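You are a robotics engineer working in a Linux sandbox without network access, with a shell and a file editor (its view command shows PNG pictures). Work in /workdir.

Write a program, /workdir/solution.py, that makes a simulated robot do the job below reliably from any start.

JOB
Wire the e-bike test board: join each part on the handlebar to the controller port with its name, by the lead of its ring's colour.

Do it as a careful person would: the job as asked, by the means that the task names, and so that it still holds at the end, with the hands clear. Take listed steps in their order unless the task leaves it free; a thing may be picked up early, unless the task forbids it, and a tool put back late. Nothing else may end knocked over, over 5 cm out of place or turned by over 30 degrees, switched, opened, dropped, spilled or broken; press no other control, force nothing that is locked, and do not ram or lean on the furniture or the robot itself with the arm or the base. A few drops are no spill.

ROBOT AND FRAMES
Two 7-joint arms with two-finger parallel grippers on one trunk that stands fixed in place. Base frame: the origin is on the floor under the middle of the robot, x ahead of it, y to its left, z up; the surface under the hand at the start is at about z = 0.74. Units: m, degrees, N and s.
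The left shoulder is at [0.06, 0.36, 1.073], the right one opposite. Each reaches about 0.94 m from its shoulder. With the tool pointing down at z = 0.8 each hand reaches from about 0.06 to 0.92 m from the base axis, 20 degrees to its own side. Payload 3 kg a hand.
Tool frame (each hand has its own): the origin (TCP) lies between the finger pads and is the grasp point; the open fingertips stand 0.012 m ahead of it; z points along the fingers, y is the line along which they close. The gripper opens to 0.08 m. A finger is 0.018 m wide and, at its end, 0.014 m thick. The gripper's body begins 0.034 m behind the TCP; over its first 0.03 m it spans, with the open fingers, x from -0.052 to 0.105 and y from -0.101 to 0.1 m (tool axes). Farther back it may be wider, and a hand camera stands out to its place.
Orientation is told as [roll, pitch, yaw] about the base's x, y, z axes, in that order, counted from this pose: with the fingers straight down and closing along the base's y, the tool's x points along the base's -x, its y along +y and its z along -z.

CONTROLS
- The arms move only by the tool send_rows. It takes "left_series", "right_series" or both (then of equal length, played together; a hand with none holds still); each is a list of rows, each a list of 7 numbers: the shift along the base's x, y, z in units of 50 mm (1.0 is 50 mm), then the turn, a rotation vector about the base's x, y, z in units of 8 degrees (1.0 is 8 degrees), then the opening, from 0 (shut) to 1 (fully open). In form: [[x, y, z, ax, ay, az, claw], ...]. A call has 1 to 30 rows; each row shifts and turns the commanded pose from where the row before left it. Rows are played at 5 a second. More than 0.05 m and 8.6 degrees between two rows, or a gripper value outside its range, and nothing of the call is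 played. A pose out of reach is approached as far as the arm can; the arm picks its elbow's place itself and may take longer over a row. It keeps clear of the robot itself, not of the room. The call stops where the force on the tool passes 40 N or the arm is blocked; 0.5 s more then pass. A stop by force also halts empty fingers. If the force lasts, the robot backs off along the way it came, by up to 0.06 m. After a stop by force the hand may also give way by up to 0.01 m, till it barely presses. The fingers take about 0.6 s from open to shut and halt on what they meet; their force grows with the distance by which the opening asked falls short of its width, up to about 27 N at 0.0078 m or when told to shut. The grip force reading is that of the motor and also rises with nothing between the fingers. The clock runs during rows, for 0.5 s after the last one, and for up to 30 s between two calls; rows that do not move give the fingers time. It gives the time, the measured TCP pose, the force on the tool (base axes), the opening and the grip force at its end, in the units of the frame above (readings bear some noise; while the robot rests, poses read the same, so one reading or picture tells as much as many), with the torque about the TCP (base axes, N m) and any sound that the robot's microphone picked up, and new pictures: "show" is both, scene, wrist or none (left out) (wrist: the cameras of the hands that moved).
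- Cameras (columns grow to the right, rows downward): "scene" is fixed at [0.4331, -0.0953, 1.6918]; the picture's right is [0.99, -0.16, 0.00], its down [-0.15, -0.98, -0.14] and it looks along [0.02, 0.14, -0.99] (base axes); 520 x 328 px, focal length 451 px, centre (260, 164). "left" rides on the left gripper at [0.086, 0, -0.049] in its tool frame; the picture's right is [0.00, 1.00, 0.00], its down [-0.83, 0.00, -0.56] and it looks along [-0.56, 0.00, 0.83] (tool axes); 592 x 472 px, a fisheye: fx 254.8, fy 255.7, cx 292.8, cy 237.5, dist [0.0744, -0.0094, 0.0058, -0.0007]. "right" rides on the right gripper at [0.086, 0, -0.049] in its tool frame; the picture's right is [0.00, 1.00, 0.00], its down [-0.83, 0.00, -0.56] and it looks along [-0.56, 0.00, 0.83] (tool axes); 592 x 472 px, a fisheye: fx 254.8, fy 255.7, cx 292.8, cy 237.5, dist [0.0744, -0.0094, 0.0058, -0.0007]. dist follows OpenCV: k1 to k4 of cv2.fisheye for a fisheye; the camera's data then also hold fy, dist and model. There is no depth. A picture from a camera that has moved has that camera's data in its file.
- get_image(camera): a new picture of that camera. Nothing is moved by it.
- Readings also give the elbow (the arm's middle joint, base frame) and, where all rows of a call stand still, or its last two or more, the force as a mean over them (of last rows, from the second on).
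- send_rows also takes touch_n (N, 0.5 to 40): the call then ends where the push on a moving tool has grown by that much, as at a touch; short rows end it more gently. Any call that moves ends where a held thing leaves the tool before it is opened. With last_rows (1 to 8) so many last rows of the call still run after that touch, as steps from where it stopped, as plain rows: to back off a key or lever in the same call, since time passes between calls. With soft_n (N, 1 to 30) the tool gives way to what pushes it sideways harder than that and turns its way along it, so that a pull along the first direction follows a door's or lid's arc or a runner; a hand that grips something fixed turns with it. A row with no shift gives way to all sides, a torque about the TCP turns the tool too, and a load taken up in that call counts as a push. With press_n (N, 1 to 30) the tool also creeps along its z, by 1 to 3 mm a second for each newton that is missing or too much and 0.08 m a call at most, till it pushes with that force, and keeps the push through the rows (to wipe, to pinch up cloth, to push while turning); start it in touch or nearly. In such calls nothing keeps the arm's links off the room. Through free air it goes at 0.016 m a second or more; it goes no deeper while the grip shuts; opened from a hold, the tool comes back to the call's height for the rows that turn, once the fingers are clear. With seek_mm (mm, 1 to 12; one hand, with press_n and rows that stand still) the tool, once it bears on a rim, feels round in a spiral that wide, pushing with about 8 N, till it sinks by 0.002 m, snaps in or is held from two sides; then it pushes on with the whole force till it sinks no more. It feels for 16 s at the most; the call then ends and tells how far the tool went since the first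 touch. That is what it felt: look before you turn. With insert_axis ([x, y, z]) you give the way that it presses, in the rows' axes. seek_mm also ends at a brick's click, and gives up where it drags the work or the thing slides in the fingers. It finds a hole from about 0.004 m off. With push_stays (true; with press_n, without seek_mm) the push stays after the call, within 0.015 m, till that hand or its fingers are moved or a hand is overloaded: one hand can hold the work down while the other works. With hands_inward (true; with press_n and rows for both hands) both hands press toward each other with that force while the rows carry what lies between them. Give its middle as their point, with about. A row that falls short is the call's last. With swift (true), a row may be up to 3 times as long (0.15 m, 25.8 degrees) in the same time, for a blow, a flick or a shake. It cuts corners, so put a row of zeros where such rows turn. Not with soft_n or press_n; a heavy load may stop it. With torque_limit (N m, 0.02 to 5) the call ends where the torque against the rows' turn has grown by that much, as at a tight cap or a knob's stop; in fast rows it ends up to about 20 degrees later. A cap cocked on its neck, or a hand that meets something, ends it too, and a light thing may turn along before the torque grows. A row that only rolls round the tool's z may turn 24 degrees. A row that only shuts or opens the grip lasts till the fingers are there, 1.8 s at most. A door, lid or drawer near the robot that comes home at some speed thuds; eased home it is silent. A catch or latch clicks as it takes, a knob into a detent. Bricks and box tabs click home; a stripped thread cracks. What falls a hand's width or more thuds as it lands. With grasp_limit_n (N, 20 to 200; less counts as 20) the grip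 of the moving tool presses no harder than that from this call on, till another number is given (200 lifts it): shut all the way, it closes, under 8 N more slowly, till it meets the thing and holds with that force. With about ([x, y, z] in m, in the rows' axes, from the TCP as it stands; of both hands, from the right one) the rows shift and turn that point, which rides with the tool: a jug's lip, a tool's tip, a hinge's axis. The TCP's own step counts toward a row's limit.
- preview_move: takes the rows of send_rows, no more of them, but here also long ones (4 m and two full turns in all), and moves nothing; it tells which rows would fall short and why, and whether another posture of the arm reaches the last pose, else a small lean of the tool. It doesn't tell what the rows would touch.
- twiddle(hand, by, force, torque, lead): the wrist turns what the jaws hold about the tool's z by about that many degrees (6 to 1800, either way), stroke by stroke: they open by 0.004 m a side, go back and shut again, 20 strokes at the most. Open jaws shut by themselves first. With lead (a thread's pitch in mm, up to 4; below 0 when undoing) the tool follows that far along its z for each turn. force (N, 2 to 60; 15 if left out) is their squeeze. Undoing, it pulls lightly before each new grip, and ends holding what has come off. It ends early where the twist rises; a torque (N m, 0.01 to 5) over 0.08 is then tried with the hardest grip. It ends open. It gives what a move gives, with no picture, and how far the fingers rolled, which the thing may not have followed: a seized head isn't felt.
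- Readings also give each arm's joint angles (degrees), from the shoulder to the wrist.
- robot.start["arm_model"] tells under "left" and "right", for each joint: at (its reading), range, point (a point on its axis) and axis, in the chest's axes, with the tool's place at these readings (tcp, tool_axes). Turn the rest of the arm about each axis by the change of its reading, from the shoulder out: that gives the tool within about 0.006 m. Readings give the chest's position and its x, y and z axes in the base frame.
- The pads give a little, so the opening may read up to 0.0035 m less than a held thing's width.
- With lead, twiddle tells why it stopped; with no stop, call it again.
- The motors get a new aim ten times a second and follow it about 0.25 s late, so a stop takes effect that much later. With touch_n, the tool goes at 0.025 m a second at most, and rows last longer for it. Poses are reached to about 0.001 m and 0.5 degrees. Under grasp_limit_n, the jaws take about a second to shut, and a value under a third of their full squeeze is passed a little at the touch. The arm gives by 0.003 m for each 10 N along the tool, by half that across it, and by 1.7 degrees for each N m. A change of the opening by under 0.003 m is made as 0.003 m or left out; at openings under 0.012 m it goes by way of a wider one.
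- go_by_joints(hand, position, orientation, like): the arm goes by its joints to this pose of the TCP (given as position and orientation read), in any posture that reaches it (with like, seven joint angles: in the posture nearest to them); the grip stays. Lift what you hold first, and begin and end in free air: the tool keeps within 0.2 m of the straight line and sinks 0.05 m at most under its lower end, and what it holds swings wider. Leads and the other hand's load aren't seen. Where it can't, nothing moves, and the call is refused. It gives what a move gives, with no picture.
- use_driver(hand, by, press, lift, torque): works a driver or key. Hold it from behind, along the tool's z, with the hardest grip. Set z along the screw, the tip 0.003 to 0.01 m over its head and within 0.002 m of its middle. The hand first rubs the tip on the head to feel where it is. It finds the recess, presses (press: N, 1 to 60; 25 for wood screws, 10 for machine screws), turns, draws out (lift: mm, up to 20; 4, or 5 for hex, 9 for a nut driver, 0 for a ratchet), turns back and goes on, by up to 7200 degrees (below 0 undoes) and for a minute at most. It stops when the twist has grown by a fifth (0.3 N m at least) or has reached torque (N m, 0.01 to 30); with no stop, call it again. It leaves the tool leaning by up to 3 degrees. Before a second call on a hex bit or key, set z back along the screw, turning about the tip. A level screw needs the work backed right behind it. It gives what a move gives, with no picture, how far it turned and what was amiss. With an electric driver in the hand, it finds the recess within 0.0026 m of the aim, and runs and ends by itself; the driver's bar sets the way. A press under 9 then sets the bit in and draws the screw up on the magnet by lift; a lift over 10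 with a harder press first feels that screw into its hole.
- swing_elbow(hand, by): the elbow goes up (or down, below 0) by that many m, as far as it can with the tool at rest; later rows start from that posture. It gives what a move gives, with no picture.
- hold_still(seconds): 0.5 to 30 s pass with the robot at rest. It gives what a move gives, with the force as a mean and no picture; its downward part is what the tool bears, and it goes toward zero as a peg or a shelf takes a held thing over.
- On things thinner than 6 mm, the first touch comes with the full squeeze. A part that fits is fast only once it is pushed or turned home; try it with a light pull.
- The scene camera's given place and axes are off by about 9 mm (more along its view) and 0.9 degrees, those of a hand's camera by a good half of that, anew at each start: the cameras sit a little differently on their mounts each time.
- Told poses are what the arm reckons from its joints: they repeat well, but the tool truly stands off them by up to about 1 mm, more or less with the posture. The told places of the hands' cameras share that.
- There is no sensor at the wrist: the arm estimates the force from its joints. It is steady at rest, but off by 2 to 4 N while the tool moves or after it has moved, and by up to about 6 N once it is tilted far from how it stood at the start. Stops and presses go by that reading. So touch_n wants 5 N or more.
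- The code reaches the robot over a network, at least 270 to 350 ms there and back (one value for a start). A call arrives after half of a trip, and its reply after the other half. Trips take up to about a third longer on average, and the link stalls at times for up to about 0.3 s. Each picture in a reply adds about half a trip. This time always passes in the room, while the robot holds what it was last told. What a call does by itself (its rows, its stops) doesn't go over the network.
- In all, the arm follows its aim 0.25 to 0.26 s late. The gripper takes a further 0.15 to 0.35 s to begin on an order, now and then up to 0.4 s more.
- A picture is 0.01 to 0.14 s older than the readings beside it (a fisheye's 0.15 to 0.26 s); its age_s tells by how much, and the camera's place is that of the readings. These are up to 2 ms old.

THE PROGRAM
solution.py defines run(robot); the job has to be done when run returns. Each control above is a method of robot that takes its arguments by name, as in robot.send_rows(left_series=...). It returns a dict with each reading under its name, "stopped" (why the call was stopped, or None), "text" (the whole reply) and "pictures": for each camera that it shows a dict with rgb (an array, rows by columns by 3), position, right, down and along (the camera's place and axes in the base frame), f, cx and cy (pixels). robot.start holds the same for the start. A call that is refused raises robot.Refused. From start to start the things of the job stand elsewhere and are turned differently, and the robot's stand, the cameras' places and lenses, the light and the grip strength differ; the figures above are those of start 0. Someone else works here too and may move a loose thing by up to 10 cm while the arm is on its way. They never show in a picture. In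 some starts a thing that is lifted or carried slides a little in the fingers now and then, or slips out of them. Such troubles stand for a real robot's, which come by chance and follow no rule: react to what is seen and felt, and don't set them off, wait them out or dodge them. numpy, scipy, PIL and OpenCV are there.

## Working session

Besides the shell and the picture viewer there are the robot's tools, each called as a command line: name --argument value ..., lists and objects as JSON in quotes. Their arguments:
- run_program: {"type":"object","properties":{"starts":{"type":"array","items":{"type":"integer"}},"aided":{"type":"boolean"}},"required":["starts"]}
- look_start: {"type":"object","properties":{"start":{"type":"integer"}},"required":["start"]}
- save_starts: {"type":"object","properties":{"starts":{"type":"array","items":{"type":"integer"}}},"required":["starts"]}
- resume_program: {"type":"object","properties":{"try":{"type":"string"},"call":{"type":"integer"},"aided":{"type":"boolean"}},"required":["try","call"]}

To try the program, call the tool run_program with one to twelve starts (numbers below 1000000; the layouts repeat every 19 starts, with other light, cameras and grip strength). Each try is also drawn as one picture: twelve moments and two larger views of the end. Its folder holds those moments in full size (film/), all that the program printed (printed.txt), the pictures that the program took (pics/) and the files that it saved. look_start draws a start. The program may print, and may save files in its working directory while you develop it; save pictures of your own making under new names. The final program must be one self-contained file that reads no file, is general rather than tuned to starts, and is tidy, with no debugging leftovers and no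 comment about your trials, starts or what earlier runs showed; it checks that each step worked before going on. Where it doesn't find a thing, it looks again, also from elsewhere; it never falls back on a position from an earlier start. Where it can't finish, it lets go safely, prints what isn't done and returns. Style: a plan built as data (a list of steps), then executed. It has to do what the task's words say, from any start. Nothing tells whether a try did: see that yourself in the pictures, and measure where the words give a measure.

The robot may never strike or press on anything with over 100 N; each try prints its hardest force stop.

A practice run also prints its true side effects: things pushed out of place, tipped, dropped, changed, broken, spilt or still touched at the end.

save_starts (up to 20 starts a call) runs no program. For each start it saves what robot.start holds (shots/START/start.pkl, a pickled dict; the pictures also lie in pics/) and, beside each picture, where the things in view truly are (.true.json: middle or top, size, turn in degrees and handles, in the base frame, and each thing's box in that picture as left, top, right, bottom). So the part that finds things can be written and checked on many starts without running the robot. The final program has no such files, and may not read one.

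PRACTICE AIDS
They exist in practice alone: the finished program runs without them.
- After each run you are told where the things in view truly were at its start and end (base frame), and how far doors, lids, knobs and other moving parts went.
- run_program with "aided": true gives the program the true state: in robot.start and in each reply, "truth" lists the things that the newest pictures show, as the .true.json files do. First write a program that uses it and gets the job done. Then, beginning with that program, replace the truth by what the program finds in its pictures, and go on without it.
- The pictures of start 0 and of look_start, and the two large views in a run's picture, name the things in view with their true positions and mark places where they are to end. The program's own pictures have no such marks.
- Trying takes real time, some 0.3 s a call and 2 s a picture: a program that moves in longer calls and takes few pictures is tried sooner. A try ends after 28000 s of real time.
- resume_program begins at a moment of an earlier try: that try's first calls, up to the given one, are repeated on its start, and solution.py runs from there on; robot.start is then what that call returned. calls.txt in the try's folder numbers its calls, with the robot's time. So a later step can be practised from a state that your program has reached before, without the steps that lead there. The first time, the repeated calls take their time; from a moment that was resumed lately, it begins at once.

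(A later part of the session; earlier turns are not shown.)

```bash
cd /workdir && ls && wc -l src/* && cat build.py && cat src/p6_bench.py
```

```text
ba0.py
build.py
cal0.pkl
cal7.pkl
coarse.pkl
dev.py
e1.py
e2.py
edit.py
geo.py
hd.py
he.py
he2.py
he3.py
holds.pkl
hv.py
lib0.py
lib1.py
mont.py
mont2.py
pics
runs
shots
showlog.py
solution.py
src
src_bak1
src_bak2
st.py
st2.py
st3.py
st4.py
st5.py
start0
t_cal.py
t_cal2.py
t_cal3.py
t_coarse.py
t_col.py
t_grasp.py
t_hand.py
t_hold.py
t_hold2.py
t_lean.py
t_plan.py
t_plugs.py
t_read.py
t_score.py
t_tail.py
tl.py
v
vw.py
xb.sh
   35 src/dev_rec.py
  256 src/p1_base.py
   76 src/p2_board.py
   78 src/p3_read.py
  218 src/p4_leads.py
  218 src/p5_grasp.py
  544 src/p6_bench.py
   15 src/x_dbg.py
   18 src/x_ins.py
   26 src/x_lay.py
   20 src/x_lay2.py
   25 src/x_lay3.py
   12 src/x_see.py
   30 src/x_survey.py
 1571 total
import sys
parts=sys.argv[1:]
open('/workdir/solution.py','w').write(''.join(open(f'/workdir/src/{p}.py').read() for p in parts))


# ------------------------------------------------------------------------------------------------ steps

SEATS = MARKS - BODY_HALF * N
TRAVEL_HEIGHT = 0.2
RELEASE_OPENING = 0.02
PLUG_WIDTHS = (0.0105, 0.0128)
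ON_THE_RIM = 0.008

ASIDE_POSES = [(0.25, 0.6, 1.1, 0, 0), (0.3, -0.6, 1.1, 0, 0)]
OVERVIEW_POSES = [(0.0, -0.09, 0.2, 90, 30), (0.06, -0.13, 0.22, 95, 30), (-0.06, -0.11, 0.18, 85, 35)]
READINGS = [[(-0.10, -0.04, 0.14, 70, 30), (0.0, -0.03, 0.125, 90, 32), (0.10, -0.04, 0.14, 110, 30)],
            [(0.07, -0.03, 0.13, 100, 35), (0.0, -0.05, 0.14, 90, 38), (-0.07, -0.03, 0.13, 80, 35)]]
SURVEYS = [[(0.27, -0.05, 0.21, 90, -18), (0.10, -0.15, 0.19, 90, 0), (-0.08, -0.03, 0.22, 90, -18)],
           [(0.36, -0.14, 0.22, 90, 0), (0.20, -0.03, 0.21, 90, -22), (0.02, -0.17, 0.22, 90, -8)],
           [(0.12, -0.04, 0.21, 90, -22), (-0.04, -0.18, 0.20, 90, -5), (-0.2, -0.04, 0.21, 90, -20)]]


def tilt_for(socket):
    """How far the hand leans on a plug so that it keeps off what stands above the socket."""
    return 20.0 if socket < len(PORTS) else 28.0


def has_room(socket, hold):
    """Whether a plug is held well enough, and at a lean that the hand has room for at a socket."""
    least = 6.0 if socket < len(PORTS) else 17.5
    return least <= hold.tilt <= tilt_for(socket) + 10 and hold.below < tip_depth(hold.tilt) - 0.0015


class Bench:
    """The right arm at the board, what it has found out, and the steps it can take."""

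    def __init__(self, robot):
        self.robot = robot
        self.arm = Arm(robot, "right")
        self.mount = np.zeros(6)
        self.pictures = []
        self.palette = None
        self.sockets = []
        self.snapped = set()
        self.seated = set()
        self.pressed = set()
        self.depths = {}
        self.columns = {}
        self.misses = []
        self.scene = None
        self.scene_is_fresh = False
        self.grasp = None
        self.hold = None
        self.way_out = []

    # Moving and looking.

    def travel(self, pose):
        """Go to a pose with the empty hand, over the top of everything."""
        pose = self.arm.within_reach(pose)
        over = self.arm.within_reach(raised(pose, TRAVEL_HEIGHT))
        return self.arm.move(raised(self.arm.pose, TRAVEL_HEIGHT), over, pose)

    def carry(self, *poses, speed=0.16, turn=38.0):
        """Go through poses with a plug in the fingers. A pose that the arm falls a little short of will do."""
        arm = self.arm
        poses = [arm.within_reach(pose) for pose in poses]
        arrived = arm.move(*poses, speed=speed, turn=turn)
        if not (arrived or arm.reply["stopped"]):
            nearest = np.argmin([np.linalg.norm(pose[:3] - arm.pose[:3]) for pose in poses])
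            arrived = arm.move(*poses[nearest:], speed=speed / 2) or np.linalg.norm(poses[-1][:3] - arm.pose[:3]) < 0.01
        if arm.width < PLUG_WIDTHS[0]:
            raise Trouble("the plug slipped out of the fingers")
        if not arrived:
            raise Trouble("the hand was held up on its way")

    def look(self):
        arm = self.arm
        return Look(arm.picture(), arm.frame, self.mount, self.palette, arm.pose[:3], arm.axes, arm.width)

    def calibrate(self, marks, *reaches):
        for reach in reaches:
            self.arm.frame, self.mount, agreeing = calibrate(self.pictures, self.arm.frame, self.mount, marks, reach)
        return agreeing

    def loose_ends(self, lead):
        return [socket for socket in self.sockets[lead] if socket not in self.seated]

    def anchor(self, lead):
        """Where the lead is already plugged in, or None."""
        return next((SEATS[socket] for socket in self.sockets[lead] if socket in self.seated), None)

    def has_crept(self, socket):
        """Whether a seated plug looks less deep than it did just after it was pushed in."""
        depths = self.depths.get(socket)
        return bool(depths) and depths[0] - depths[-1] > 0.0012

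    def home(self, socket, hold):
        """The tool pose at which a held plug is seated, corrected by where the earlier ones went home."""
        return shifted(hold.pose(SEATS[socket], FACING), np.median(self.misses, 0) if self.misses else 0.0)

    def clear_column(self, socket, lead):
        """How far beside a socket the hand meets the fewest cables on its way down."""
        u, n, z = (np.vstack(self.scene.without([lead]).clouds) - MARKS[socket]).T
        u = u[(n > -0.07) & (n < -0.005) & (z > 0.012)]
        return min(span(0.06, 0.005), key=lambda aside: ramp(abs(u - aside), 0.028, 0.012).sum() + 500 * abs(aside))

    def way_in(self, socket, hold, aside):
        """Poses down a column beside a socket, and across to a little before and above it."""
        before = shifted(self.home(socket, hold), 0.018 * Z - 0.024 * N)
        column = shifted(before, aside * U)
        return [raised(shifted(column, 0.027 * Z - 0.01 * N), 0.13), shifted(column, 0.022 * Z), column, before]

    # Steps that only look.

    def find_board(self):
        """Find the board in the scene camera's picture, with first one arm out of the way and then both."""
        for arm, pose in zip((Arm(self.robot, "left"), self.arm), ASIDE_POSES):
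            arm.move(pose)
            frame = locate_board(arm.picture("scene"))
            if frame is not None:
                self.arm.frame = frame
                return
        raise Trouble("the board is not in sight")

    def find_sockets(self):
        rough = self.arm.frame
        for pose in OVERVIEW_POSES:
            self.arm.frame, self.mount = rough, np.zeros(6)
            self.travel(pose)
            self.pictures = [self.arm.picture()]
            self.calibrate(range(len(PORTS), len(MARKS)), 0.035)
            if self.calibrate(range(len(MARKS)), 0.008) >= 6:
                return
        raise Trouble("the ports and rings were not made out")

    def read_names(self):
        """Pair each part with the port of its name, and learn the rings' colours."""
        first = len(self.pictures)
        for poses in READINGS:
            for pose in poses:
                self.arm.move(pose)
                self.pictures.append(self.arm.picture())
            self.calibrate(range(len(MARKS)), 0.008, 0.003)
            views = [View(picture, self.arm.frame, self.mount) for picture in self.pictures[first:]]
            ports, margin = match_names(views)
            note("names", ports, round(margin, 2))
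            if margin > (0.1 if poses is READINGS[-1] else 0.25):
                self.palette = Palette(views)
                self.sockets = [(int(port), len(PORTS) + lead) for lead, port in enumerate(ports)]
                return
        raise Trouble("the names could not be told apart")

    def survey(self, poses):
        """Look the table over: which plugs are seated, and where the loose ones and the cables lie."""
        arm, shots = self.arm, []
        arm.move(raised(arm.pose, TRAVEL_HEIGHT))
        arm.opening = FULL_OPENING
        arm.unwind()
        for pose in poses:
            self.travel(pose)
            shots.append((arm.picture(), arm.reading()))
        if self.scene is None:
            self.pictures += [picture for picture, _ in shots]
            self.calibrate(range(len(MARKS)), 0.008, 0.003)
        looks = [Look(picture, arm.frame, self.mount, self.palette, arm.frame.from_base(pose[:3]),
                      arm.frame.axes.T @ tool_axes(*pose[3:]), FULL_OPENING) for picture, pose in shots]
        self.scene, self.scene_is_fresh, self.seated = Scene([], []), True, set()
        for lead, (points, radii) in enumerate(carve(looks, len(RINGS))):
            for socket in self.snapped.intersection(self.sockets[lead]):
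                plug = fit_plug(looks, Plug(lead, SEATS[socket], FACING), spread=(0.006, 0.001, 0.001, 2.0, 2.0))
                note("seat", lead, socket, True, plug.centre - SEATS[socket], plug.score)
                if plug.score > 0.12 and np.linalg.norm(plug.centre - SEATS[socket]) < 0.009:
                    self.seated.add(socket)
                    if poses is SURVEYS[0]:
                        self.depths[socket].append(plug.centre[1])
                    radii = radii * (np.linalg.norm(points - SEATS[socket], axis=1) > 0.022)
                    self.scene.fixtures.append((MARKS[socket] - (0.007, 0.04, 0.007), MARKS[socket] + (0.007, 0, 0.007)))
            self.scene.clouds.append(points)
            self.scene.plugs.append(find_plugs(looks, lead, points, radii, len(self.loose_ends(lead))))
        note("scene", self.scene, arm.frame, self.mount)

    def look_over(self):
        """Survey the table; a plug that seems to have left its socket is looked at again from elsewhere."""
        for poses in SURVEYS[:2]:
            self.survey(poses)
            if self.seated == self.snapped:
                break
        self.snapped = set(self.seated)

    def find_grasp(self, lead, tilt):
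        for poses in SURVEYS:
            if not self.scene_is_fresh:
                self.survey(poses)
            self.scene_is_fresh = False
            grasp = choose_grasp(self.scene, lead, tilt, self.arm)
            if grasp and (len(self.scene.plugs[lead]) == len(self.loose_ends(lead)) or grasp.cost < 5 or poses is SURVEYS[-1]):
                return grasp
        raise Trouble("no plug of it lies where the hand can take it")

    # Steps that handle a plug.

    def pick(self, grasp):
        arm, self.grasp = self.arm, grasp
        arm.opening = grasp.opening
        if not self.travel(shifted(grasp.pose, 0.055 * Z)):
            raise Trouble("the hand did not get over the plug")
        plug = fit_plug([self.look()], grasp.plug, spread=(0.005, 0.005, 0.0003, 10.0, 1.0))
        note("hover", grasp, plug)
        moved, side = plug.centre - grasp.plug.centre, direction(grasp.pose[3] + 90)
        if plug.score < 0.35 or np.linalg.norm(moved) > 0.006:
            raise Trouble("the plug is no longer where it was seen")
        pose = shifted(grasp.pose, (moved @ side) * side)
        arm.move(shifted(pose, 0.025 * Z), pose, speed=0.025, touch_n=7)
        if arm.pose[2] > pose[2] + 0.0045:
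            raise Trouble("a finger came down on something")
        self.close_on(grasp.plug, PLUG_WIDTHS[1] if grasp.square else 0.03)

    def close_on(self, plug, widest):
        self.arm.grip(0.0)
        if not PLUG_WIDTHS[0] < self.arm.width < widest:
            raise Trouble("the fingers did not close on the plug alone")
        self.hold = Hold.of(plug, self.arm.pose)

    def set_down(self, spot, heading):
        """Lay the held plug on the table and let go."""
        arm = self.arm
        pose = self.hold.pose(np.r_[spot, BODY_RADIUS], heading)
        pose[3] = arm.nearest_heading(pose)
        pose = arm.within_reach(pose)
        self.carry(raised(pose, arm.pose[2]), shifted(pose, 0.025 * Z))
        arm.move(shifted(pose, 0.001 * Z), speed=0.025, touch_n=7)
        self.release()

    def release(self):
        self.hold = None
        self.arm.grip(np.clip(self.arm.width + 0.006, RELEASE_OPENING, FULL_OPENING))

    def free_spot(self, lead, spots, wish, heading):
        """Of some places for a plug, one near `wish` that the hand reaches well and that is clear of the other leads."""
        others = np.vstack(self.scene.without([lead]).clouds + [np.ones((1, 3))])[:, :2]

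        def merit(spot):
            clearance = min(np.linalg.norm(others - spot - ahead * direction(heading)[:2], axis=1).min()
                            for ahead in (-0.015, 0.0, 0.015))
            reached = self.arm.reaches(np.r_[spot + 0.01 * direction(heading)[:2], 0.015, heading, tilt_for(0)])
            return reached + min(clearance, 0.035) - 0.1 * np.linalg.norm((spot - wish) * (1, 2))

        return max(np.array(spots), key=merit)

    def rest_free_end(self, flip=0):
        """Lay down the free end of a lead that is plugged in at its other end."""
        anchor = self.anchor(self.hold.lead)
        reach, turn = (0.27, 0) if anchor[2] < 0.06 else (0.23, -20)
        spots = [anchor[:2] + reach * direction(angle + turn)[:2] for angle in range(-33, -14, 3)]
        self.set_down(self.free_spot(self.hold.lead, spots, spots[2], 10), 10 + flip)

    def relocate(self, grasp):
        """Move a plug that was pinched anyhow to where it can be taken squarely."""
        lead, u = grasp.plug.lead, grasp.plug.centre[0]
        flip = 180 if abs(wrap(grasp.pose[3] - grasp.plug.heading)) > 90 else 0
        lanes = np.arange(-0.1, -0.165, -0.01)
        self.carry(*self.lift_out())
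        if self.anchor(lead) is not None:
            self.rest_free_end(flip)
        elif self.scene.is_right_end(grasp.plug):
            spots = list(itertools.product(np.arange(0.24, 0.37, 0.02), lanes))
            self.set_down(self.free_spot(lead, spots, (np.clip(u + 0.05, 0.3, 0.36), -0.11), 0), flip)
        else:
            spots = list(itertools.product(np.arange(-0.21, -0.09, 0.02), lanes))
            self.set_down(self.free_spot(lead, spots, (np.clip(u - 0.03, -0.21, -0.1), -0.135), 180), 180 - flip)

    def lift_out(self):
        """The first poses after a pick: up off the table, and out to where the hand can turn freely."""
        pose = raised(self.arm.pose, self.arm.pose[2] + 0.035)
        return [pose, np.r_[pose[0], min(pose[1], -0.105), pose[2:]]]

    def take(self, lead, tilt):
        """Take a loose plug squarely; one that lies awkwardly is first moved to a better place."""
        for _ in range(3):
            grasp = self.find_grasp(lead, tilt)
            self.pick(grasp)
            if grasp.square:
                return
            self.relocate(grasp)
        raise Trouble("its plug could not be laid so that the hand can take it squarely")

    def landing(self, port):
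        """Where the hanging end is laid out from: far enough to the right for it to be dragged in."""
        for u in np.arange(MARKS[port][0] + 0.33, 0.0, -0.01):
            first = np.array([u + 0.05, -0.115, 0.34, 15, 50])
            if self.arm.reaches(first):
                return u, first

    def draw_out(self, port):
        """Pull the lead out lengthwise from among the others, till it stands on its other end."""
        *_, out = start = self.lift_out()
        u, end = self.landing(port)
        if self.scene.is_right_end(self.grasp.plug):
            self.carry(*start, (max(out[0] + 0.02, u - 0.06), (out[1] - 0.115) / 2, 0.14, 0, 30), end)
        else:
            self.carry(*start, (min(out[0], -0.24), -0.115, 0.15, 180, 30), (-0.28, -0.11, 0.38, 170, 50))
            self.carry_over(port)

    def carry_over(self, port):
        """Carry the hanging lead high over the wired ones to the landing place."""
        _, end = self.landing(port)
        u = self.arm.pose[0]
        self.carry((u, -0.08, 0.49, min(self.arm.pose[3], 150), 50), (0.27, -0.09, 0.49, 40, 50), raised(end, 0.39), end,
                   speed=0.12)

    def lay_tail(self, port):
        """Let the other end come under the hand, lay it on the table, and drag it in to where it can stay.

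        The hand goes past its column and turns to the board on its way back, so that the cable is slack by then.
        """
        u, end = self.landing(port)
        column = MARKS[port][0] + self.clear_column(port, self.hold.lead)
        self.carry(raised(end, 0.372), speed=0.03)
        self.carry((u + 0.035, -0.085, 0.366, 50, 50), (u, -0.07, 0.358, 90, 50), speed=0.04)
        self.carry((u - 0.11, -0.06, 0.34, 120, 45), (u - 0.22, -0.065, 0.27, 140, 30), (u - 0.31, -0.065, 0.18, 140, 20),
                   (min(u - 0.33, column - 0.048), -0.065, 0.15, 140, 20), speed=0.11)
        self.arm.send(self.arm.rest(5))
        self.carry((column - 0.01, -0.065, 0.13, 135, 20), speed=0.05)

    def swing_in(self):
        """Lift the free end of a lead without pulling on the end that is plugged in."""
        pose, anchor = self.arm.pose, self.anchor(self.hold.lead)
        inward = unit((anchor - 0.08 * N - pose[:3]) * (1, 1, 0))
        low = raised(pose, pose[2] + 0.035)
        high = shifted(raised(pose, 0.15), 0.08 * inward)
        high[1] = min(high[1], -0.105)
        self.carry(low, np.r_[low[0], min(low[1], -0.105), low[2:]], high)

    def bring(self, socket):
        """Bring the held plug to a little before and above a socket."""
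        self.columns[socket] = self.clear_column(socket, self.hold.lead)
        note("column", socket, self.columns[socket])
        way = self.way_in(socket, self.hold, self.columns[socket])
        self.carry(*way[:2], speed=0.1, turn=25.0)
        self.way_out = way[::-1]
        self.carry(*way[2:], speed=0.06)

    def check_hold(self, socket):
        """See whether the plug has shifted in the fingers."""
        arm = self.arm
        hold = self.hold.seen(View(arm.picture(), arm.frame, self.mount), self.palette, arm.pose)
        note("hold", self.hold, arm.pose, hold)
        self.hold = hold or self.hold
        if not (hold is None or has_room(socket, hold)):
            raise Trouble("the plug has shifted too far in the fingers")

    def push_home(self, socket, force, seek):
        """Push the held plug in, feeling for the hole first if its pin meets the rim; tells whether it snapped in."""
        arm, home = self.arm, self.home(socket, self.hold)
        self.carry(shifted(home, -0.024 * N), shifted(home, -(PIN_LENGTH + 0.005) * N), speed=0.03)
        arm.heard = ""
        arm.push(N, 10, 2.0)
        note("touch", round(1e3 * (home[1] - arm.pose[1]), 1))
        if "snap" not in arm.heard and home[1] - arm.pose[1] > ON_THE_RIM:
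            arm.push(N, force, 0.4, seek_mm=seek)
        if "snap" not in arm.heard and home[1] - arm.pose[1] <= ON_THE_RIM:
            arm.push(N, force, 1.2)
        note("seek", socket, home, arm.pose, home, arm.heard)
        return "snap" in arm.heard

    def plug_in(self, socket):
        arm = self.arm
        for force, seek in ((24, 4), (27, 7), (30, 10)):
            self.check_hold(socket)
            if self.push_home(socket, force, seek):
                self.misses.append(arm.pose[:3] - self.hold.pose(SEATS[socket], FACING)[:3])
                self.snapped.add(socket)
                self.seated.add(socket)
                self.pressed.clear()
                self.leave_seated(socket)
                return
            arm.withdraw(-0.017 * N, speed=0.03)
            self.carry(self.way_in(socket, self.hold, 0.0)[-1], speed=0.05)
        raise Trouble("the plug did not snap in")

    def leave_seated(self, socket):
        """Let go of a plug that has just been pushed home, and go out the way the hand came in."""
        self.depths[socket] = []
        self.release()
        self.arm.withdraw(0.018 * Z - 0.008 * N, speed=0.06)
        self.arm.move(*self.way_out, speed=0.12)
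        self.way_out = []

    def grip_seated(self, socket, lead, aside):
        arm, hold = self.arm, Hold(lead, 0.006, 0.0087, tilt_for(socket))
        way, home = self.way_in(socket, hold, aside), shifted(self.home(socket, hold), -0.001 * N)
        arm.opening, self.scene_is_fresh = RELEASE_OPENING, False
        if not (self.travel(way[0]) and arm.move(*way[1:], shifted(home, -0.01 * N), home, speed=0.05)):
            if arm.reply["stopped"] or np.linalg.norm(arm.pose[:3] - home[:3]) > 0.006:
                raise Trouble("the hand did not get to the seated plug")
        self.way_out = way[::-1]
        self.close_on(Plug(lead, SEATS[socket], FACING), PLUG_WIDTHS[1])

    def press_home(self, socket, lead):
        """Press a seated plug once more, in case a tug on its cable has drawn it out a little."""
        if socket in self.seated:
            self.grip_seated(socket, lead, self.clear_column(socket, lead))
            self.arm.push(N, 20, 1.6)
            note("pressed", socket, (1e3 * (self.arm.pose - self.home(socket, self.hold))[:3]).round(1))
            self.leave_seated(socket)
        self.pressed.add(socket)

    def unplug(self, socket, lead):
        """Take a seated plug out again, by the way that its cable was led in."""
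        self.grip_seated(socket, lead, self.columns[socket])
        self.snapped.discard(socket)
        self.seated.discard(socket)
        self.arm.withdraw(-0.024 * N, speed=0.02)
        self.carry_out()

    def carry_out(self):
        way, self.way_out = self.way_out, []
        self.carry(*way, raised(shifted(way[-1], -0.02 * N), 0.16), speed=0.08)

    def lay_down(self):
        """Lay the held plug where its lead stays on the table."""
        lead, pose = self.hold.lead, self.arm.pose
        if self.way_out:
            self.carry_out()
        elif pose[2] < 0.15:
            self.carry(raised(np.r_[pose[0], min(pose[1], -0.105), pose[2:]], 0.15))
        if self.anchor(lead) is not None:
            self.carry(raised(np.r_[self.arm.pose[0], -0.105, self.arm.pose[2:]], 0.15))
            self.rest_free_end()
        else:
            self.carry_over(2)
            self.lay_tail(2)
            spots = list(itertools.product(np.arange(-0.12, -0.06, 0.01), np.arange(-0.1, -0.155, -0.01)))
            self.set_down(self.free_spot(lead, spots, (-0.08, -0.125), 175), 175)

    def let_go(self):
        """After a step has failed: lay down what is still held, and get the hand clear."""
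        arm = self.arm
        self.scene_is_fresh = False
        try:
            if self.hold and arm.width > PLUG_WIDTHS[0]:
                self.lay_down()
        except Trouble as trouble:
            print(f"While laying the plug down: {trouble}.")
        if arm.opening == 0.0:
            self.release()
        self.way_out = []
        arm.move(raised(arm.pose, TRAVEL_HEIGHT))


# ------------------------------------------------------------------------------------------------- plan

@dataclass
class Step:
    action: callable
    arguments: tuple = ()
    lead: int = None


FIRST_STEPS = [Step(Bench.find_board), Step(Bench.find_sockets), Step(Bench.read_names)]
SETBACKS_PER_LEAD = 6
MOST_ROUNDS = 30


def lead_order(bench, leads, setbacks):
    """Leads that are half done come first, then those easiest to take with the ones before them out of the way."""
    order, left = [], list(leads)

    def cost(lead):
        if bench.anchor(lead) is not None:
            return -20.0 + 10 * setbacks[lead]
        scene, port = bench.scene.without(order), bench.sockets[lead][0]
        grasp = choose_grasp(scene, lead, tilt_for(port), bench.arm)
        if grasp is None:
            return 20.0
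        if not scene.is_right_end(grasp.plug):
            return -10.0 + grasp.cost + 2 * setbacks[lead]
        tail = MARKS[port] + (0.26, -0.145, -0.04)
        crowded = any((np.linalg.norm(cloud - tail, axis=1) < 0.03).any() for cloud in scene.without([lead]).clouds)
        return grasp.cost + 2 * setbacks[lead] + 6 * (RINGS[lead][0] > 0.15) + 8 * grasp.plug.centre[1] + crowded

    while left:
        order.append(min(left, key=cost))
        left.remove(order[-1])
    return order


def lead_steps(bench, lead):
    port, ring = bench.sockets[lead]
    ends = bench.loose_ends(lead)
    steps = []
    if len(ends) == 2:
        steps = [(Bench.take, lead, tilt_for(port)), (Bench.draw_out, port)]
    else:
        grasp = choose_grasp(bench.scene, lead, tilt_for(ends[0]), bench.arm)
        if grasp is None or (ends == [port] and not grasp.square):
            steps = [(Bench.unplug, port + ring - ends[0], lead), (Bench.carry_over, port)]
    if steps:
        steps += [(Bench.lay_tail, port), (Bench.bring, port), (Bench.plug_in, port)]
    last = ring if steps else ends[0]
    steps += [(Bench.take, lead, tilt_for(last)), (Bench.swing_in,), (Bench.bring, last), (Bench.plug_in, last)]
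    return [Step(action, tuple(arguments), lead) for action, *arguments in steps]


def wiring_plan(bench, setbacks):
    """The steps for all that is still to be wired, and then a last press on the plugs that may have been tugged."""
    leads = [lead for lead in range(len(RINGS)) if setbacks[lead] < SETBACKS_PER_LEAD]
    order = lead_order(bench, filter(bench.loose_ends, leads), setbacks)
    steps = [step for lead in order for step in lead_steps(bench, lead)]
    ports, rings = ([(bench.sockets[lead][end], lead) for lead in leads] for end in (0, 1))
    steps += [Step(Bench.press_home, (port, lead), lead) for port, lead in ports if bench.has_crept(port)]
    return steps + [Step(Bench.press_home, (ring, lead), lead) for ring, lead in rings if steps or ring not in bench.pressed]


def execute(bench, plan):
    """Carry out a plan; gives the step that failed, or None."""
    for step in plan:
        try:
            note("step", step)
            step.action(bench, *step.arguments)
        except (Trouble, bench.robot.Refused) as trouble:
            subject = "the board" if step.lead is None else f"the {bench.palette.names[step.lead]} lead"
            print(f"Setback with {subject} ({step.action.__name__}): {trouble}.")
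            bench.let_go()
            return step
    return None


def run(robot):
    bench = Bench(robot)
    if execute(bench, FIRST_STEPS):
        print("Not done: no lead is wired.")
        return
    setbacks = [0] * len(RINGS)
    bench.look_over()
    for _ in range(MOST_ROUNDS):
        plan = wiring_plan(bench, setbacks)
        if not plan:
            break
        failed = execute(bench, plan)
        if failed:
            setbacks[failed.lead] += 1
        bench.look_over()
    bench.arm.unwind()
    unfinished = [name for lead, name in enumerate(bench.palette.names) if bench.loose_ends(lead)]
    print(f"Not done: the leads {', '.join(unfinished)}." if unfinished else "All five leads are wired.")
```

```bash
cd /workdir && cat src/p1_base.py src/p2_board.py src/p3_read.py
```

```text
"""Wire the e-bike test board with the right arm.

All geometry is in the board frame: the origin lies on the table under the controller's middle port,
u runs to the right along the board, n into the board and z up. A tool pose is (u, n, z, heading, lean):
the heading (degrees from +u) is where a held plug points, and a lean tips the fingertips that way.
"""
import itertools
import math
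from dataclasses import dataclass, field

import cv2
import numpy as np
from scipy import ndimage, optimize, spatial
from scipy.spatial.transform import Rotation

U, N, Z = np.eye(3)

# The board.
TABLE_HEIGHT = 0.74
PORTS = np.array([[0.040 * i, 0.0, 0.040] for i in range(-2, 3)])
RINGS = np.array([[0.095 * i, 0.0523, 0.095] for i in range(-2, 3)])
MARKS = np.vstack([PORTS, RINGS])
FACING = 90.0

FULL_OPENING = 0.08


class Trouble(Exception):
    """A step did not work."""


def unit(vector):
    return vector / np.linalg.norm(vector, axis=-1, keepdims=True)


def wrap(degrees):
    return (degrees + 180.0) % 360.0 - 180.0


def ramp(x, zero, one):
    return np.clip((x - zero) / (one - zero), 0.0, 1.0)


def direction(heading, pitch=0.0):
    h, p = math.radians(heading), math.radians(pitch)
    return np.array([math.cos(h) * math.cos(p), math.sin(h) * math.cos(p), math.sin(p)])


def tool_axes(heading, lean, roll=0.0):
    return Rotation.from_euler("xyz", [roll, -lean, heading], degrees=True).as_matrix() @ np.diag([-1.0, 1.0, -1.0])


def raised(pose, height):
    return np.r_[pose[:2], max(pose[2], height), pose[3:]]


def shifted(pose, shift):
    return np.r_[pose[:3] + shift, pose[3:]]


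class Frame:
    """An upright frame, given by its origin and yaw in the robot's base frame."""

    def __init__(self, origin=(0.0, 0.0, 0.0), yaw=0.0):
        self.origin, self.yaw = np.array(origin, float), float(yaw)
        self.axes = Rotation.from_euler("z", yaw, degrees=True).as_matrix()

    def to_base(self, points):
        return np.asarray(points) @ self.axes.T + self.origin

    def from_base(self, points):
        return (np.asarray(points) - self.origin) @ self.axes


# ---------------------------------------------------------------------------------------------- cameras

class View:
    """A picture with its camera placed in a frame. `mount` corrects the camera's told place and axes."""

    def __init__(self, picture, frame, mount=np.zeros(6)):
        told = np.array([picture["right"], picture["down"], picture["along"]], float)
        self.rgb = picture["rgb"]
        self.position = frame.from_base(picture["position"] + mount[:3] @ told)
        self.axes = Rotation.from_rotvec(mount[3:]).as_matrix().T @ told @ frame.axes
        self.focal = (float(picture["f"]), float(picture.get("fy", picture["f"])))
        self.centre = (float(picture["cx"]), float(picture["cy"]))
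        self.fisheye = [float(k) for k in picture["dist"]] if "dist" in picture else None

    def stretch(self, angle):
        k, square = self.fisheye, angle * angle
        return 1 + square * (k[0] + square * (k[1] + square * (k[2] + square * k[3])))

    def project(self, points):
        points = np.asarray(points)
        kind = np.float32 if points.dtype == np.float32 else float
        local = (points - self.position.astype(kind)) @ self.axes.T.astype(kind)
        x, y, depth = local[..., 0], local[..., 1], local[..., 2]
        if self.fisheye:
            radius = np.maximum(np.hypot(x, y), 1e-9)
            angle = np.minimum(np.arctan2(radius, depth), 1.5)
            scale = angle * self.stretch(angle) / radius
        else:
            scale = 1 / depth
        return np.stack([self.centre[0] + self.focal[0] * scale * x, self.centre[1] + self.focal[1] * scale * y], -1)

    def sample(self, points, image=None, outside=0):
        """The picture (or an image of its size) at a 2-D array of 3-D points."""
        pixels = self.project(points).astype(np.float32)
        return cv2.remap(self.rgb if image is None else image, pixels, None, cv2.INTER_LINEAR,
                         borderValue=(outside,) * 4)


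def plane(origin, across, along, xs, ys):
    """A grid of points; its columns run over xs and its rows over ys."""
    return origin + xs[None, :, None] * across + ys[:, None, None] * along


def span(half, step):
    count = round(half / step)
    return np.arange(-count, count + 1) * step


# -------------------------------------------------------------------------------------------------- arm

class Arm:
    """One arm, moved through poses of `frame`. It keeps track of the commanded pose."""
    ROW_TIME = 0.2
    ROWS_PER_CALL = 30
    REST, REST_JOINTS = [0.66, -0.15, 1.04], [19, 15, 0, 105, 0, 58, -26]

    def __init__(self, robot, side):
        self.robot, self.side = robot, side
        self.frame = Frame()
        self.reply = robot.start
        self.opening = FULL_OPENING
        self.heard = ""
        self.aim = np.zeros(6)
        self.aim = self.reading()
        model = robot.start["arm_model"][side]
        self.shoulder = np.array(robot.start["chest position"]) + model["point"][0]

    def reading(self):
        """The measured (x, y, z, yaw, lean, roll) in the base frame."""
        roll, pitch, yaw = self.reply[self.side + "_orientation"]
        return np.r_[self.reply[self.side + "_position"], self.aim[3] + wrap(yaw - self.aim[3]), -pitch, roll]

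    @property
    def pose(self):
        now = self.reading()
        return np.r_[self.frame.from_base(now[:3]), now[3] - self.frame.yaw, now[4]]

    @property
    def axes(self):
        return self.frame.axes.T @ tool_axes(*self.reading()[3:])

    @property
    def width(self):
        return self.reply[self.side + "_gripper_width"]

    def wrist(self, pose):
        """From the shoulder to the middle of the wrist, in the base frame."""
        along = self.frame.axes @ tool_axes(*pose[3:])[:, 2]
        flange = self.frame.to_base(pose[:3]) - 0.207 * along - self.shoulder
        return flange - 0.088 * unit(flange - (flange @ along) * along)

    def middle_heading(self, pose):
        """The heading at which the last joint is about in the middle of its range."""
        x, y, _ = self.wrist(pose)
        return math.degrees(math.atan2(y, x)) + 45.0 - self.frame.yaw

    def nearest_heading(self, pose):
        middle = self.middle_heading(pose)
        return middle + wrap(pose[3] - middle)

    def reaches(self, pose):
        return np.linalg.norm(self.wrist(pose)) < 0.7 and abs(pose[3] - self.middle_heading(pose)) < 150

    def within_reach(self, pose):
        """The pose, drawn toward the shoulder as far as needed."""
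        pose = np.array(pose, float)
        while np.linalg.norm(self.wrist(pose)) > 0.7:
            pose[:2] -= 0.005 * unit((self.wrist(pose) @ self.frame.axes)[:2])
        return pose

    def is_at_aim(self):
        miss = np.abs(self.reading() - self.aim)
        return miss[:3].max() < 0.004 and miss[3:].max() < 2.5

    def play(self, rows, **options):
        self.reply = self.robot.send_rows(**{self.side + "_series": rows}, **options)
        self.heard += "".join(line for line in self.reply["text"].splitlines() if line.startswith("heard"))

    def send(self, rows, **options):
        """Play rows; tells whether the tool got to their end."""
        self.play(rows, **options)
        if not (self.reply["stopped"] or options or self.is_at_aim()):
            self.play(self.rest(2))
        arrived = not self.reply["stopped"] and self.is_at_aim()
        if not arrived:
            self.aim = self.reading()
        return arrived

    def push(self, along, force, seconds, **options):
        """Press along a direction of the frame."""
        self.play(self.rest(round(seconds / self.ROW_TIME)), press_n=force, insert_axis=(self.frame.axes @ along).tolist(),
                  **options)
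        self.aim = self.reading()

    def withdraw(self, *shifts, speed):
        """Leave a contact for free air, where the reading tells the commanded pose again."""
        pose = self.pose
        self.move(*(shifted(pose, shift) for shift in shifts), speed=speed)
        self.aim = self.reading()

    def rest(self, count):
        return [[0.0] * 6 + [self.opening / FULL_OPENING]] * count

    def grip(self, opening):
        self.opening = opening
        self.send(self.rest(3))

    def move(self, *poses, speed=0.2, turn=38.0, **options):
        """Go through the poses, easing in and out; tells whether it got to the last one."""
        knots = np.array([self.aim] + [np.r_[self.frame.to_base(p[:3]), p[3] + self.frame.yaw, p[4], 0.0]
                                       for p in poses])
        legs = np.diff(knots, axis=0)
        times = np.maximum(np.linalg.norm(legs[:, :3], axis=1) / speed, np.linalg.norm(legs[:, 3:], axis=1) / turn)
        times = np.r_[0.0, np.cumsum(times + 1e-6)]
        pace = np.r_[0.5, np.ones(max(0, math.ceil(times[-1] / self.ROW_TIME) - 1)), 0.5]
        clock = np.r_[0.0, np.cumsum(pace)] * times[-1] / pace.sum()
        path = np.stack([np.interp(clock, times, column) for column in knots.T], 1)
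        rows = []
        for here, there in zip(path, path[1:]):
            spin = Rotation.from_matrix(tool_axes(*there[3:]) @ tool_axes(*here[3:]).T).as_rotvec(degrees=True)
            rows.append(np.r_[(there[:3] - here[:3]) / 0.05, spin / 8, self.opening / FULL_OPENING].tolist())
        rows += self.rest(1)
        for first in range(0, len(rows), self.ROWS_PER_CALL):
            self.aim = path[min(first + self.ROWS_PER_CALL, len(path) - 1)]
            if not self.send(rows[first:first + self.ROWS_PER_CALL], **options):
                return False
        return True

    def unwind(self):
        """Bring the elbow back up and the joints back to their middles, in free air."""
        self.move(np.r_[self.frame.from_base(self.REST), 45.0 - self.frame.yaw, 0.0])
        if np.abs(np.subtract(self.reply[self.side + "_joint angles"], self.REST_JOINTS)).max() > 20:
            try:
                self.reply = self.robot.go_by_joints(hand=self.side, position=self.REST, orientation=[0, 0, 45],
                                                     like=self.REST_JOINTS)
            except self.robot.Refused:
                self.reply = self.robot.swing_elbow(hand=self.side, by=0.3)
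            self.aim = self.reading()

    def picture(self, camera=None):
        camera = camera or self.side
        return self.robot.get_image(camera=camera)["pictures"][camera]


# ------------------------------------------------------------------------------------------------ board

def locate_board(picture):
    """The board's rough frame from the scene camera: a pale controller with five dark parts behind it."""
    view, step = View(picture, Frame()), 0.005
    xs, ys = np.arange(0.1, 1.15, step), np.arange(-0.65, 0.65, step)
    typical = np.median(view.rgb.max(2))
    low, high = (view.sample(plane((TABLE_HEIGHT + z) * Z, U, N, xs, ys), outside=90).astype(np.float32) + 1
                 for z in (0.066, 0.121))
    pale = ramp(low[..., 2] / low.max(2), 0.7, 0.8) * ramp(low.max(2) / typical, 0.4, 1.4)
    dark = ramp(high.max(2) / typical, 0.8, 0.5)
    x, y = np.meshgrid(span(0.26, step), span(0.26, step))

    def contrast(image, inside, outside):
        return cv2.filter2D(image, -1, (inside / inside.sum() - outside / outside.sum()).astype(np.float32))

    found = []
    for yaw in range(-135, 45, 3):
        cos, sin, _ = direction(yaw)
        u, n = x * cos + y * sin, y * cos - x * sin
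        top = (abs(u) < 0.103) & (abs(n - 0.025) < 0.023)
        rim = (abs(u) < 0.16) & (abs(n + 0.006) < 0.054) & ((abs(u) > 0.112) | (n < -0.025))
        parts = (abs(u) < 0.22) & (abs((u + 0.0475) % 0.095 - 0.0475) < 0.027) & (abs(n - 0.073) < 0.019)
        beside = (abs(u) < 0.22) & (abs(abs(n - 0.06) - 0.09) < 0.02)
        _, score, _, (column, row) = cv2.minMaxLoc(contrast(pale, top, rim) + contrast(dark, parts, beside))
        found.append((score, xs[column], ys[row], yaw))
    score, x, y, yaw = max(found)
    return Frame((x, y, TABLE_HEIGHT), yaw) if score > 1.15 else None


def find_mark(view, index, reach):
    """The pixel of a port (a dark dot) or a ring (a coloured circle) within `reach` of its expected place."""
    is_ring, step = index >= len(PORTS), 0.0004
    size = 0.014 if is_ring else 0.006
    offsets = span(size + reach, step)
    patch = view.sample(plane(MARKS[index], U, Z, offsets, offsets)).astype(np.float32)
    radius = np.hypot(*np.meshgrid(span(size, step), span(size, step)))
    if is_ring:
        image, model = np.ptp(patch, axis=2), ramp(abs(radius - 0.0095), 0.0035, 0.0005)
    else:
        image, model = patch.mean(2), ramp(radius, 0.0018, 0.0044)
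    scores = cv2.matchTemplate(image, model.astype(np.float32), cv2.TM_CCOEFF_NORMED)
    _, best, _, (column, row) = cv2.minMaxLoc(scores)
    if best < 0.75 or not (0 < row < len(scores) - 1 and 0 < column < len(scores) - 1):
        return None
    shift = [(at - len(scores) // 2 + 0.5 * (a - c) / min(a - 2 * b + c, -1e-9)) * step
             for at, (a, b, c) in ((column, scores[row, column - 1:column + 2]), (row, scores[row - 1:row + 2, column]))]
    return view.project(MARKS[index] + shift[0] * U + shift[1] * Z)


def calibrate(pictures, frame, mount, marks, reach):
    """Fit the board's frame and the hand camera's mount to the marks seen. Also gives the number that agree."""
    sightings = []
    for picture in pictures:
        view = View(picture, frame, mount)
        seen = {index: find_mark(view, index, reach) for index in marks}
        seen = {index: pixel for index, pixel in seen.items() if pixel is not None}
        if seen:
            sightings.append((picture, MARKS[list(seen)], np.array(list(seen.values()))))
    if not sightings:
        return frame, mount, 0

    def misses(x):
        board = Frame(x[:3], math.degrees(x[3]))
        return np.vstack([View(picture, board, x[4:]).project(points) - pixels for picture, points, pixels in sightings])

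    def residuals(x):
        return np.r_[misses(x).ravel(), x[4:7] / 0.02, x[7:] / 0.03]

    x = np.r_[frame.origin, math.radians(frame.yaw), mount]
    for loss in ("soft_l1", "cauchy"):
        x = optimize.least_squares(residuals, x, loss=loss, f_scale=0.5, x_scale=0.01).x
    agreeing = int((np.linalg.norm(misses(x), axis=1) < 1.0).sum())
    return Frame(x[:3], math.degrees(x[3])), x[4:], agreeing


def inked_stretch(profile, gap):
    """The slice of a profile that holds its strongest run of ink; gaps shorter than `gap` are bridged."""
    inked = profile > 0.5 * (np.percentile(profile, 75) + profile.min())
    runs, count = ndimage.label(ndimage.binary_closing(np.pad(inked, gap), np.ones(gap))[gap:-gap])
    if not count:
        return slice(None)
    return ndimage.find_objects(runs)[np.argmax(ndimage.sum(profile, runs, range(1, count + 1)))][0]


def word_image(view, centre, half_width, half_height, ink_sign):
    """The word on an upright face, cut to its ink and scaled to a fixed size, and its width over its height."""
    step = 0.00025
    grey = view.sample(plane(centre, U, -Z, span(half_width, step), span(half_height, step))).mean(2)
    ink = ndimage.white_tophat(ink_sign * grey, size=(round(1.4 * half_height / step), round(half_height / step)))
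    ink = ink[inked_stretch(ink.std(1), 2)]
    ink = ink[:, inked_stretch(np.sqrt((ink ** 2).mean(0)), 12)]
    word = cv2.resize(ink.astype(np.float32), (96, 16), interpolation=cv2.INTER_AREA)
    return cv2.GaussianBlur(word, (0, 0), 1.5), ink.shape[1] / ink.shape[0]


def match_names(views):
    """For each part the index of the port that bears the same word, and how clearly this beats any swap."""
    parts = [[word_image(view, ring + 0.0185 * Z, 0.0275, 0.007, 1) for view in views] for ring in RINGS]
    ports = [[word_image(view, port + 0.018 * Z, 0.0195, 0.0055, -1) for view in views] for port in PORTS]

    def likeness(part, port):
        shape = cv2.matchTemplate(part[0][1:-1, 2:-2], port[0], cv2.TM_CCOEFF_NORMED).max()
        return shape - 0.5 * abs(math.log(part[1] / port[1]))

    table = np.array([[max(likeness(a, b) for a in part for b in port) for port in ports] for part in parts])
    order = optimize.linear_sum_assignment(-table)[1]
    chosen = table[:, order]
    gain = chosen.diagonal()[:, None] + chosen.diagonal() - chosen - chosen.T
    return order, gain[~np.eye(len(order), dtype=bool)].min()


class Palette:
    """Tells the leads' colours, which are those of the rings, from wood, grey and black."""
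    HUES = {"red": 0, "orange": 25, "yellow": 50, "green": 130, "blue": 220, "purple": 290}

    def __init__(self, views):
        def median(points):
            return np.median(np.vstack([view.sample(points).reshape(-1, 3) for view in views]), 0)

        self.white = median(plane(0.026 * Z, U, Z, span(0.09, 0.002), span(0.006, 0.002)))
        self.wood = median(plane(-0.06 * N, U, N, span(0.12, 0.003), span(0.04, 0.003)))
        circle = 0.0095 * np.array([[math.cos(a), 0.0, math.sin(a)] for a in np.arange(0, 6.28, 0.2)])
        rings = np.array([median((ring + circle)[None]) for ring in RINGS])
        self.tints = self.tint(rings)
        hues = cv2.cvtColor((rings / self.white).astype(np.float32)[None], cv2.COLOR_RGB2HSV)[0, :, 0]
        self.names = [min(self.HUES, key=lambda name: abs(wrap(self.HUES[name] - hue))) for hue in hues]

    def tint(self, rgb):
        """Chromaticity, with that of the wood at zero; very dark pixels tend there too."""
        balanced = (rgb + 0.02 * self.wood) / self.white
        wood = self.wood / self.white
        return (balanced / balanced.sum(-1, keepdims=True) - wood / wood.sum()).astype(np.float32)

    def chroma(self, rgb, lead):
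        """How much of a lead's colour is in some pixels; grey and black have none."""
        return ((rgb / self.white) @ unit(self.tints[lead] - self.tint(self.white))).clip(0)

    def classify(self, rgb):
        """For each lead an image of how much of each pixel it covers, and one of how black the pixel is."""
        smooth = cv2.GaussianBlur(rgb.astype(np.float32), (0, 0), 0.6)
        tint, grey = self.tint(smooth), self.tint(self.white)
        bases = np.clip(self.tints @ grey / (grey @ grey), 0, 1)[:, None] * grey
        nearness = tint @ unit(self.tints).T
        closest = nearness.argmax(2)
        brightness = smooth.max(2) / self.wood.max()
        lit, gloss = ramp(smooth.max(2), 14, 30), np.clip(brightness / 1.1, 1.0, 1.5)
        covers = []
        for lead, (pure, base) in enumerate(zip(self.tints, bases)):
            share = (tint - base) @ (pure - base) / ((pure - base) @ (pure - base))
            covers.append((ramp(share * gloss, 0.2, 0.7) * (closest == lead) * lit).astype(np.float32))
        return covers, ramp(brightness, 0.75, 0.35).astype(np.float32)
```

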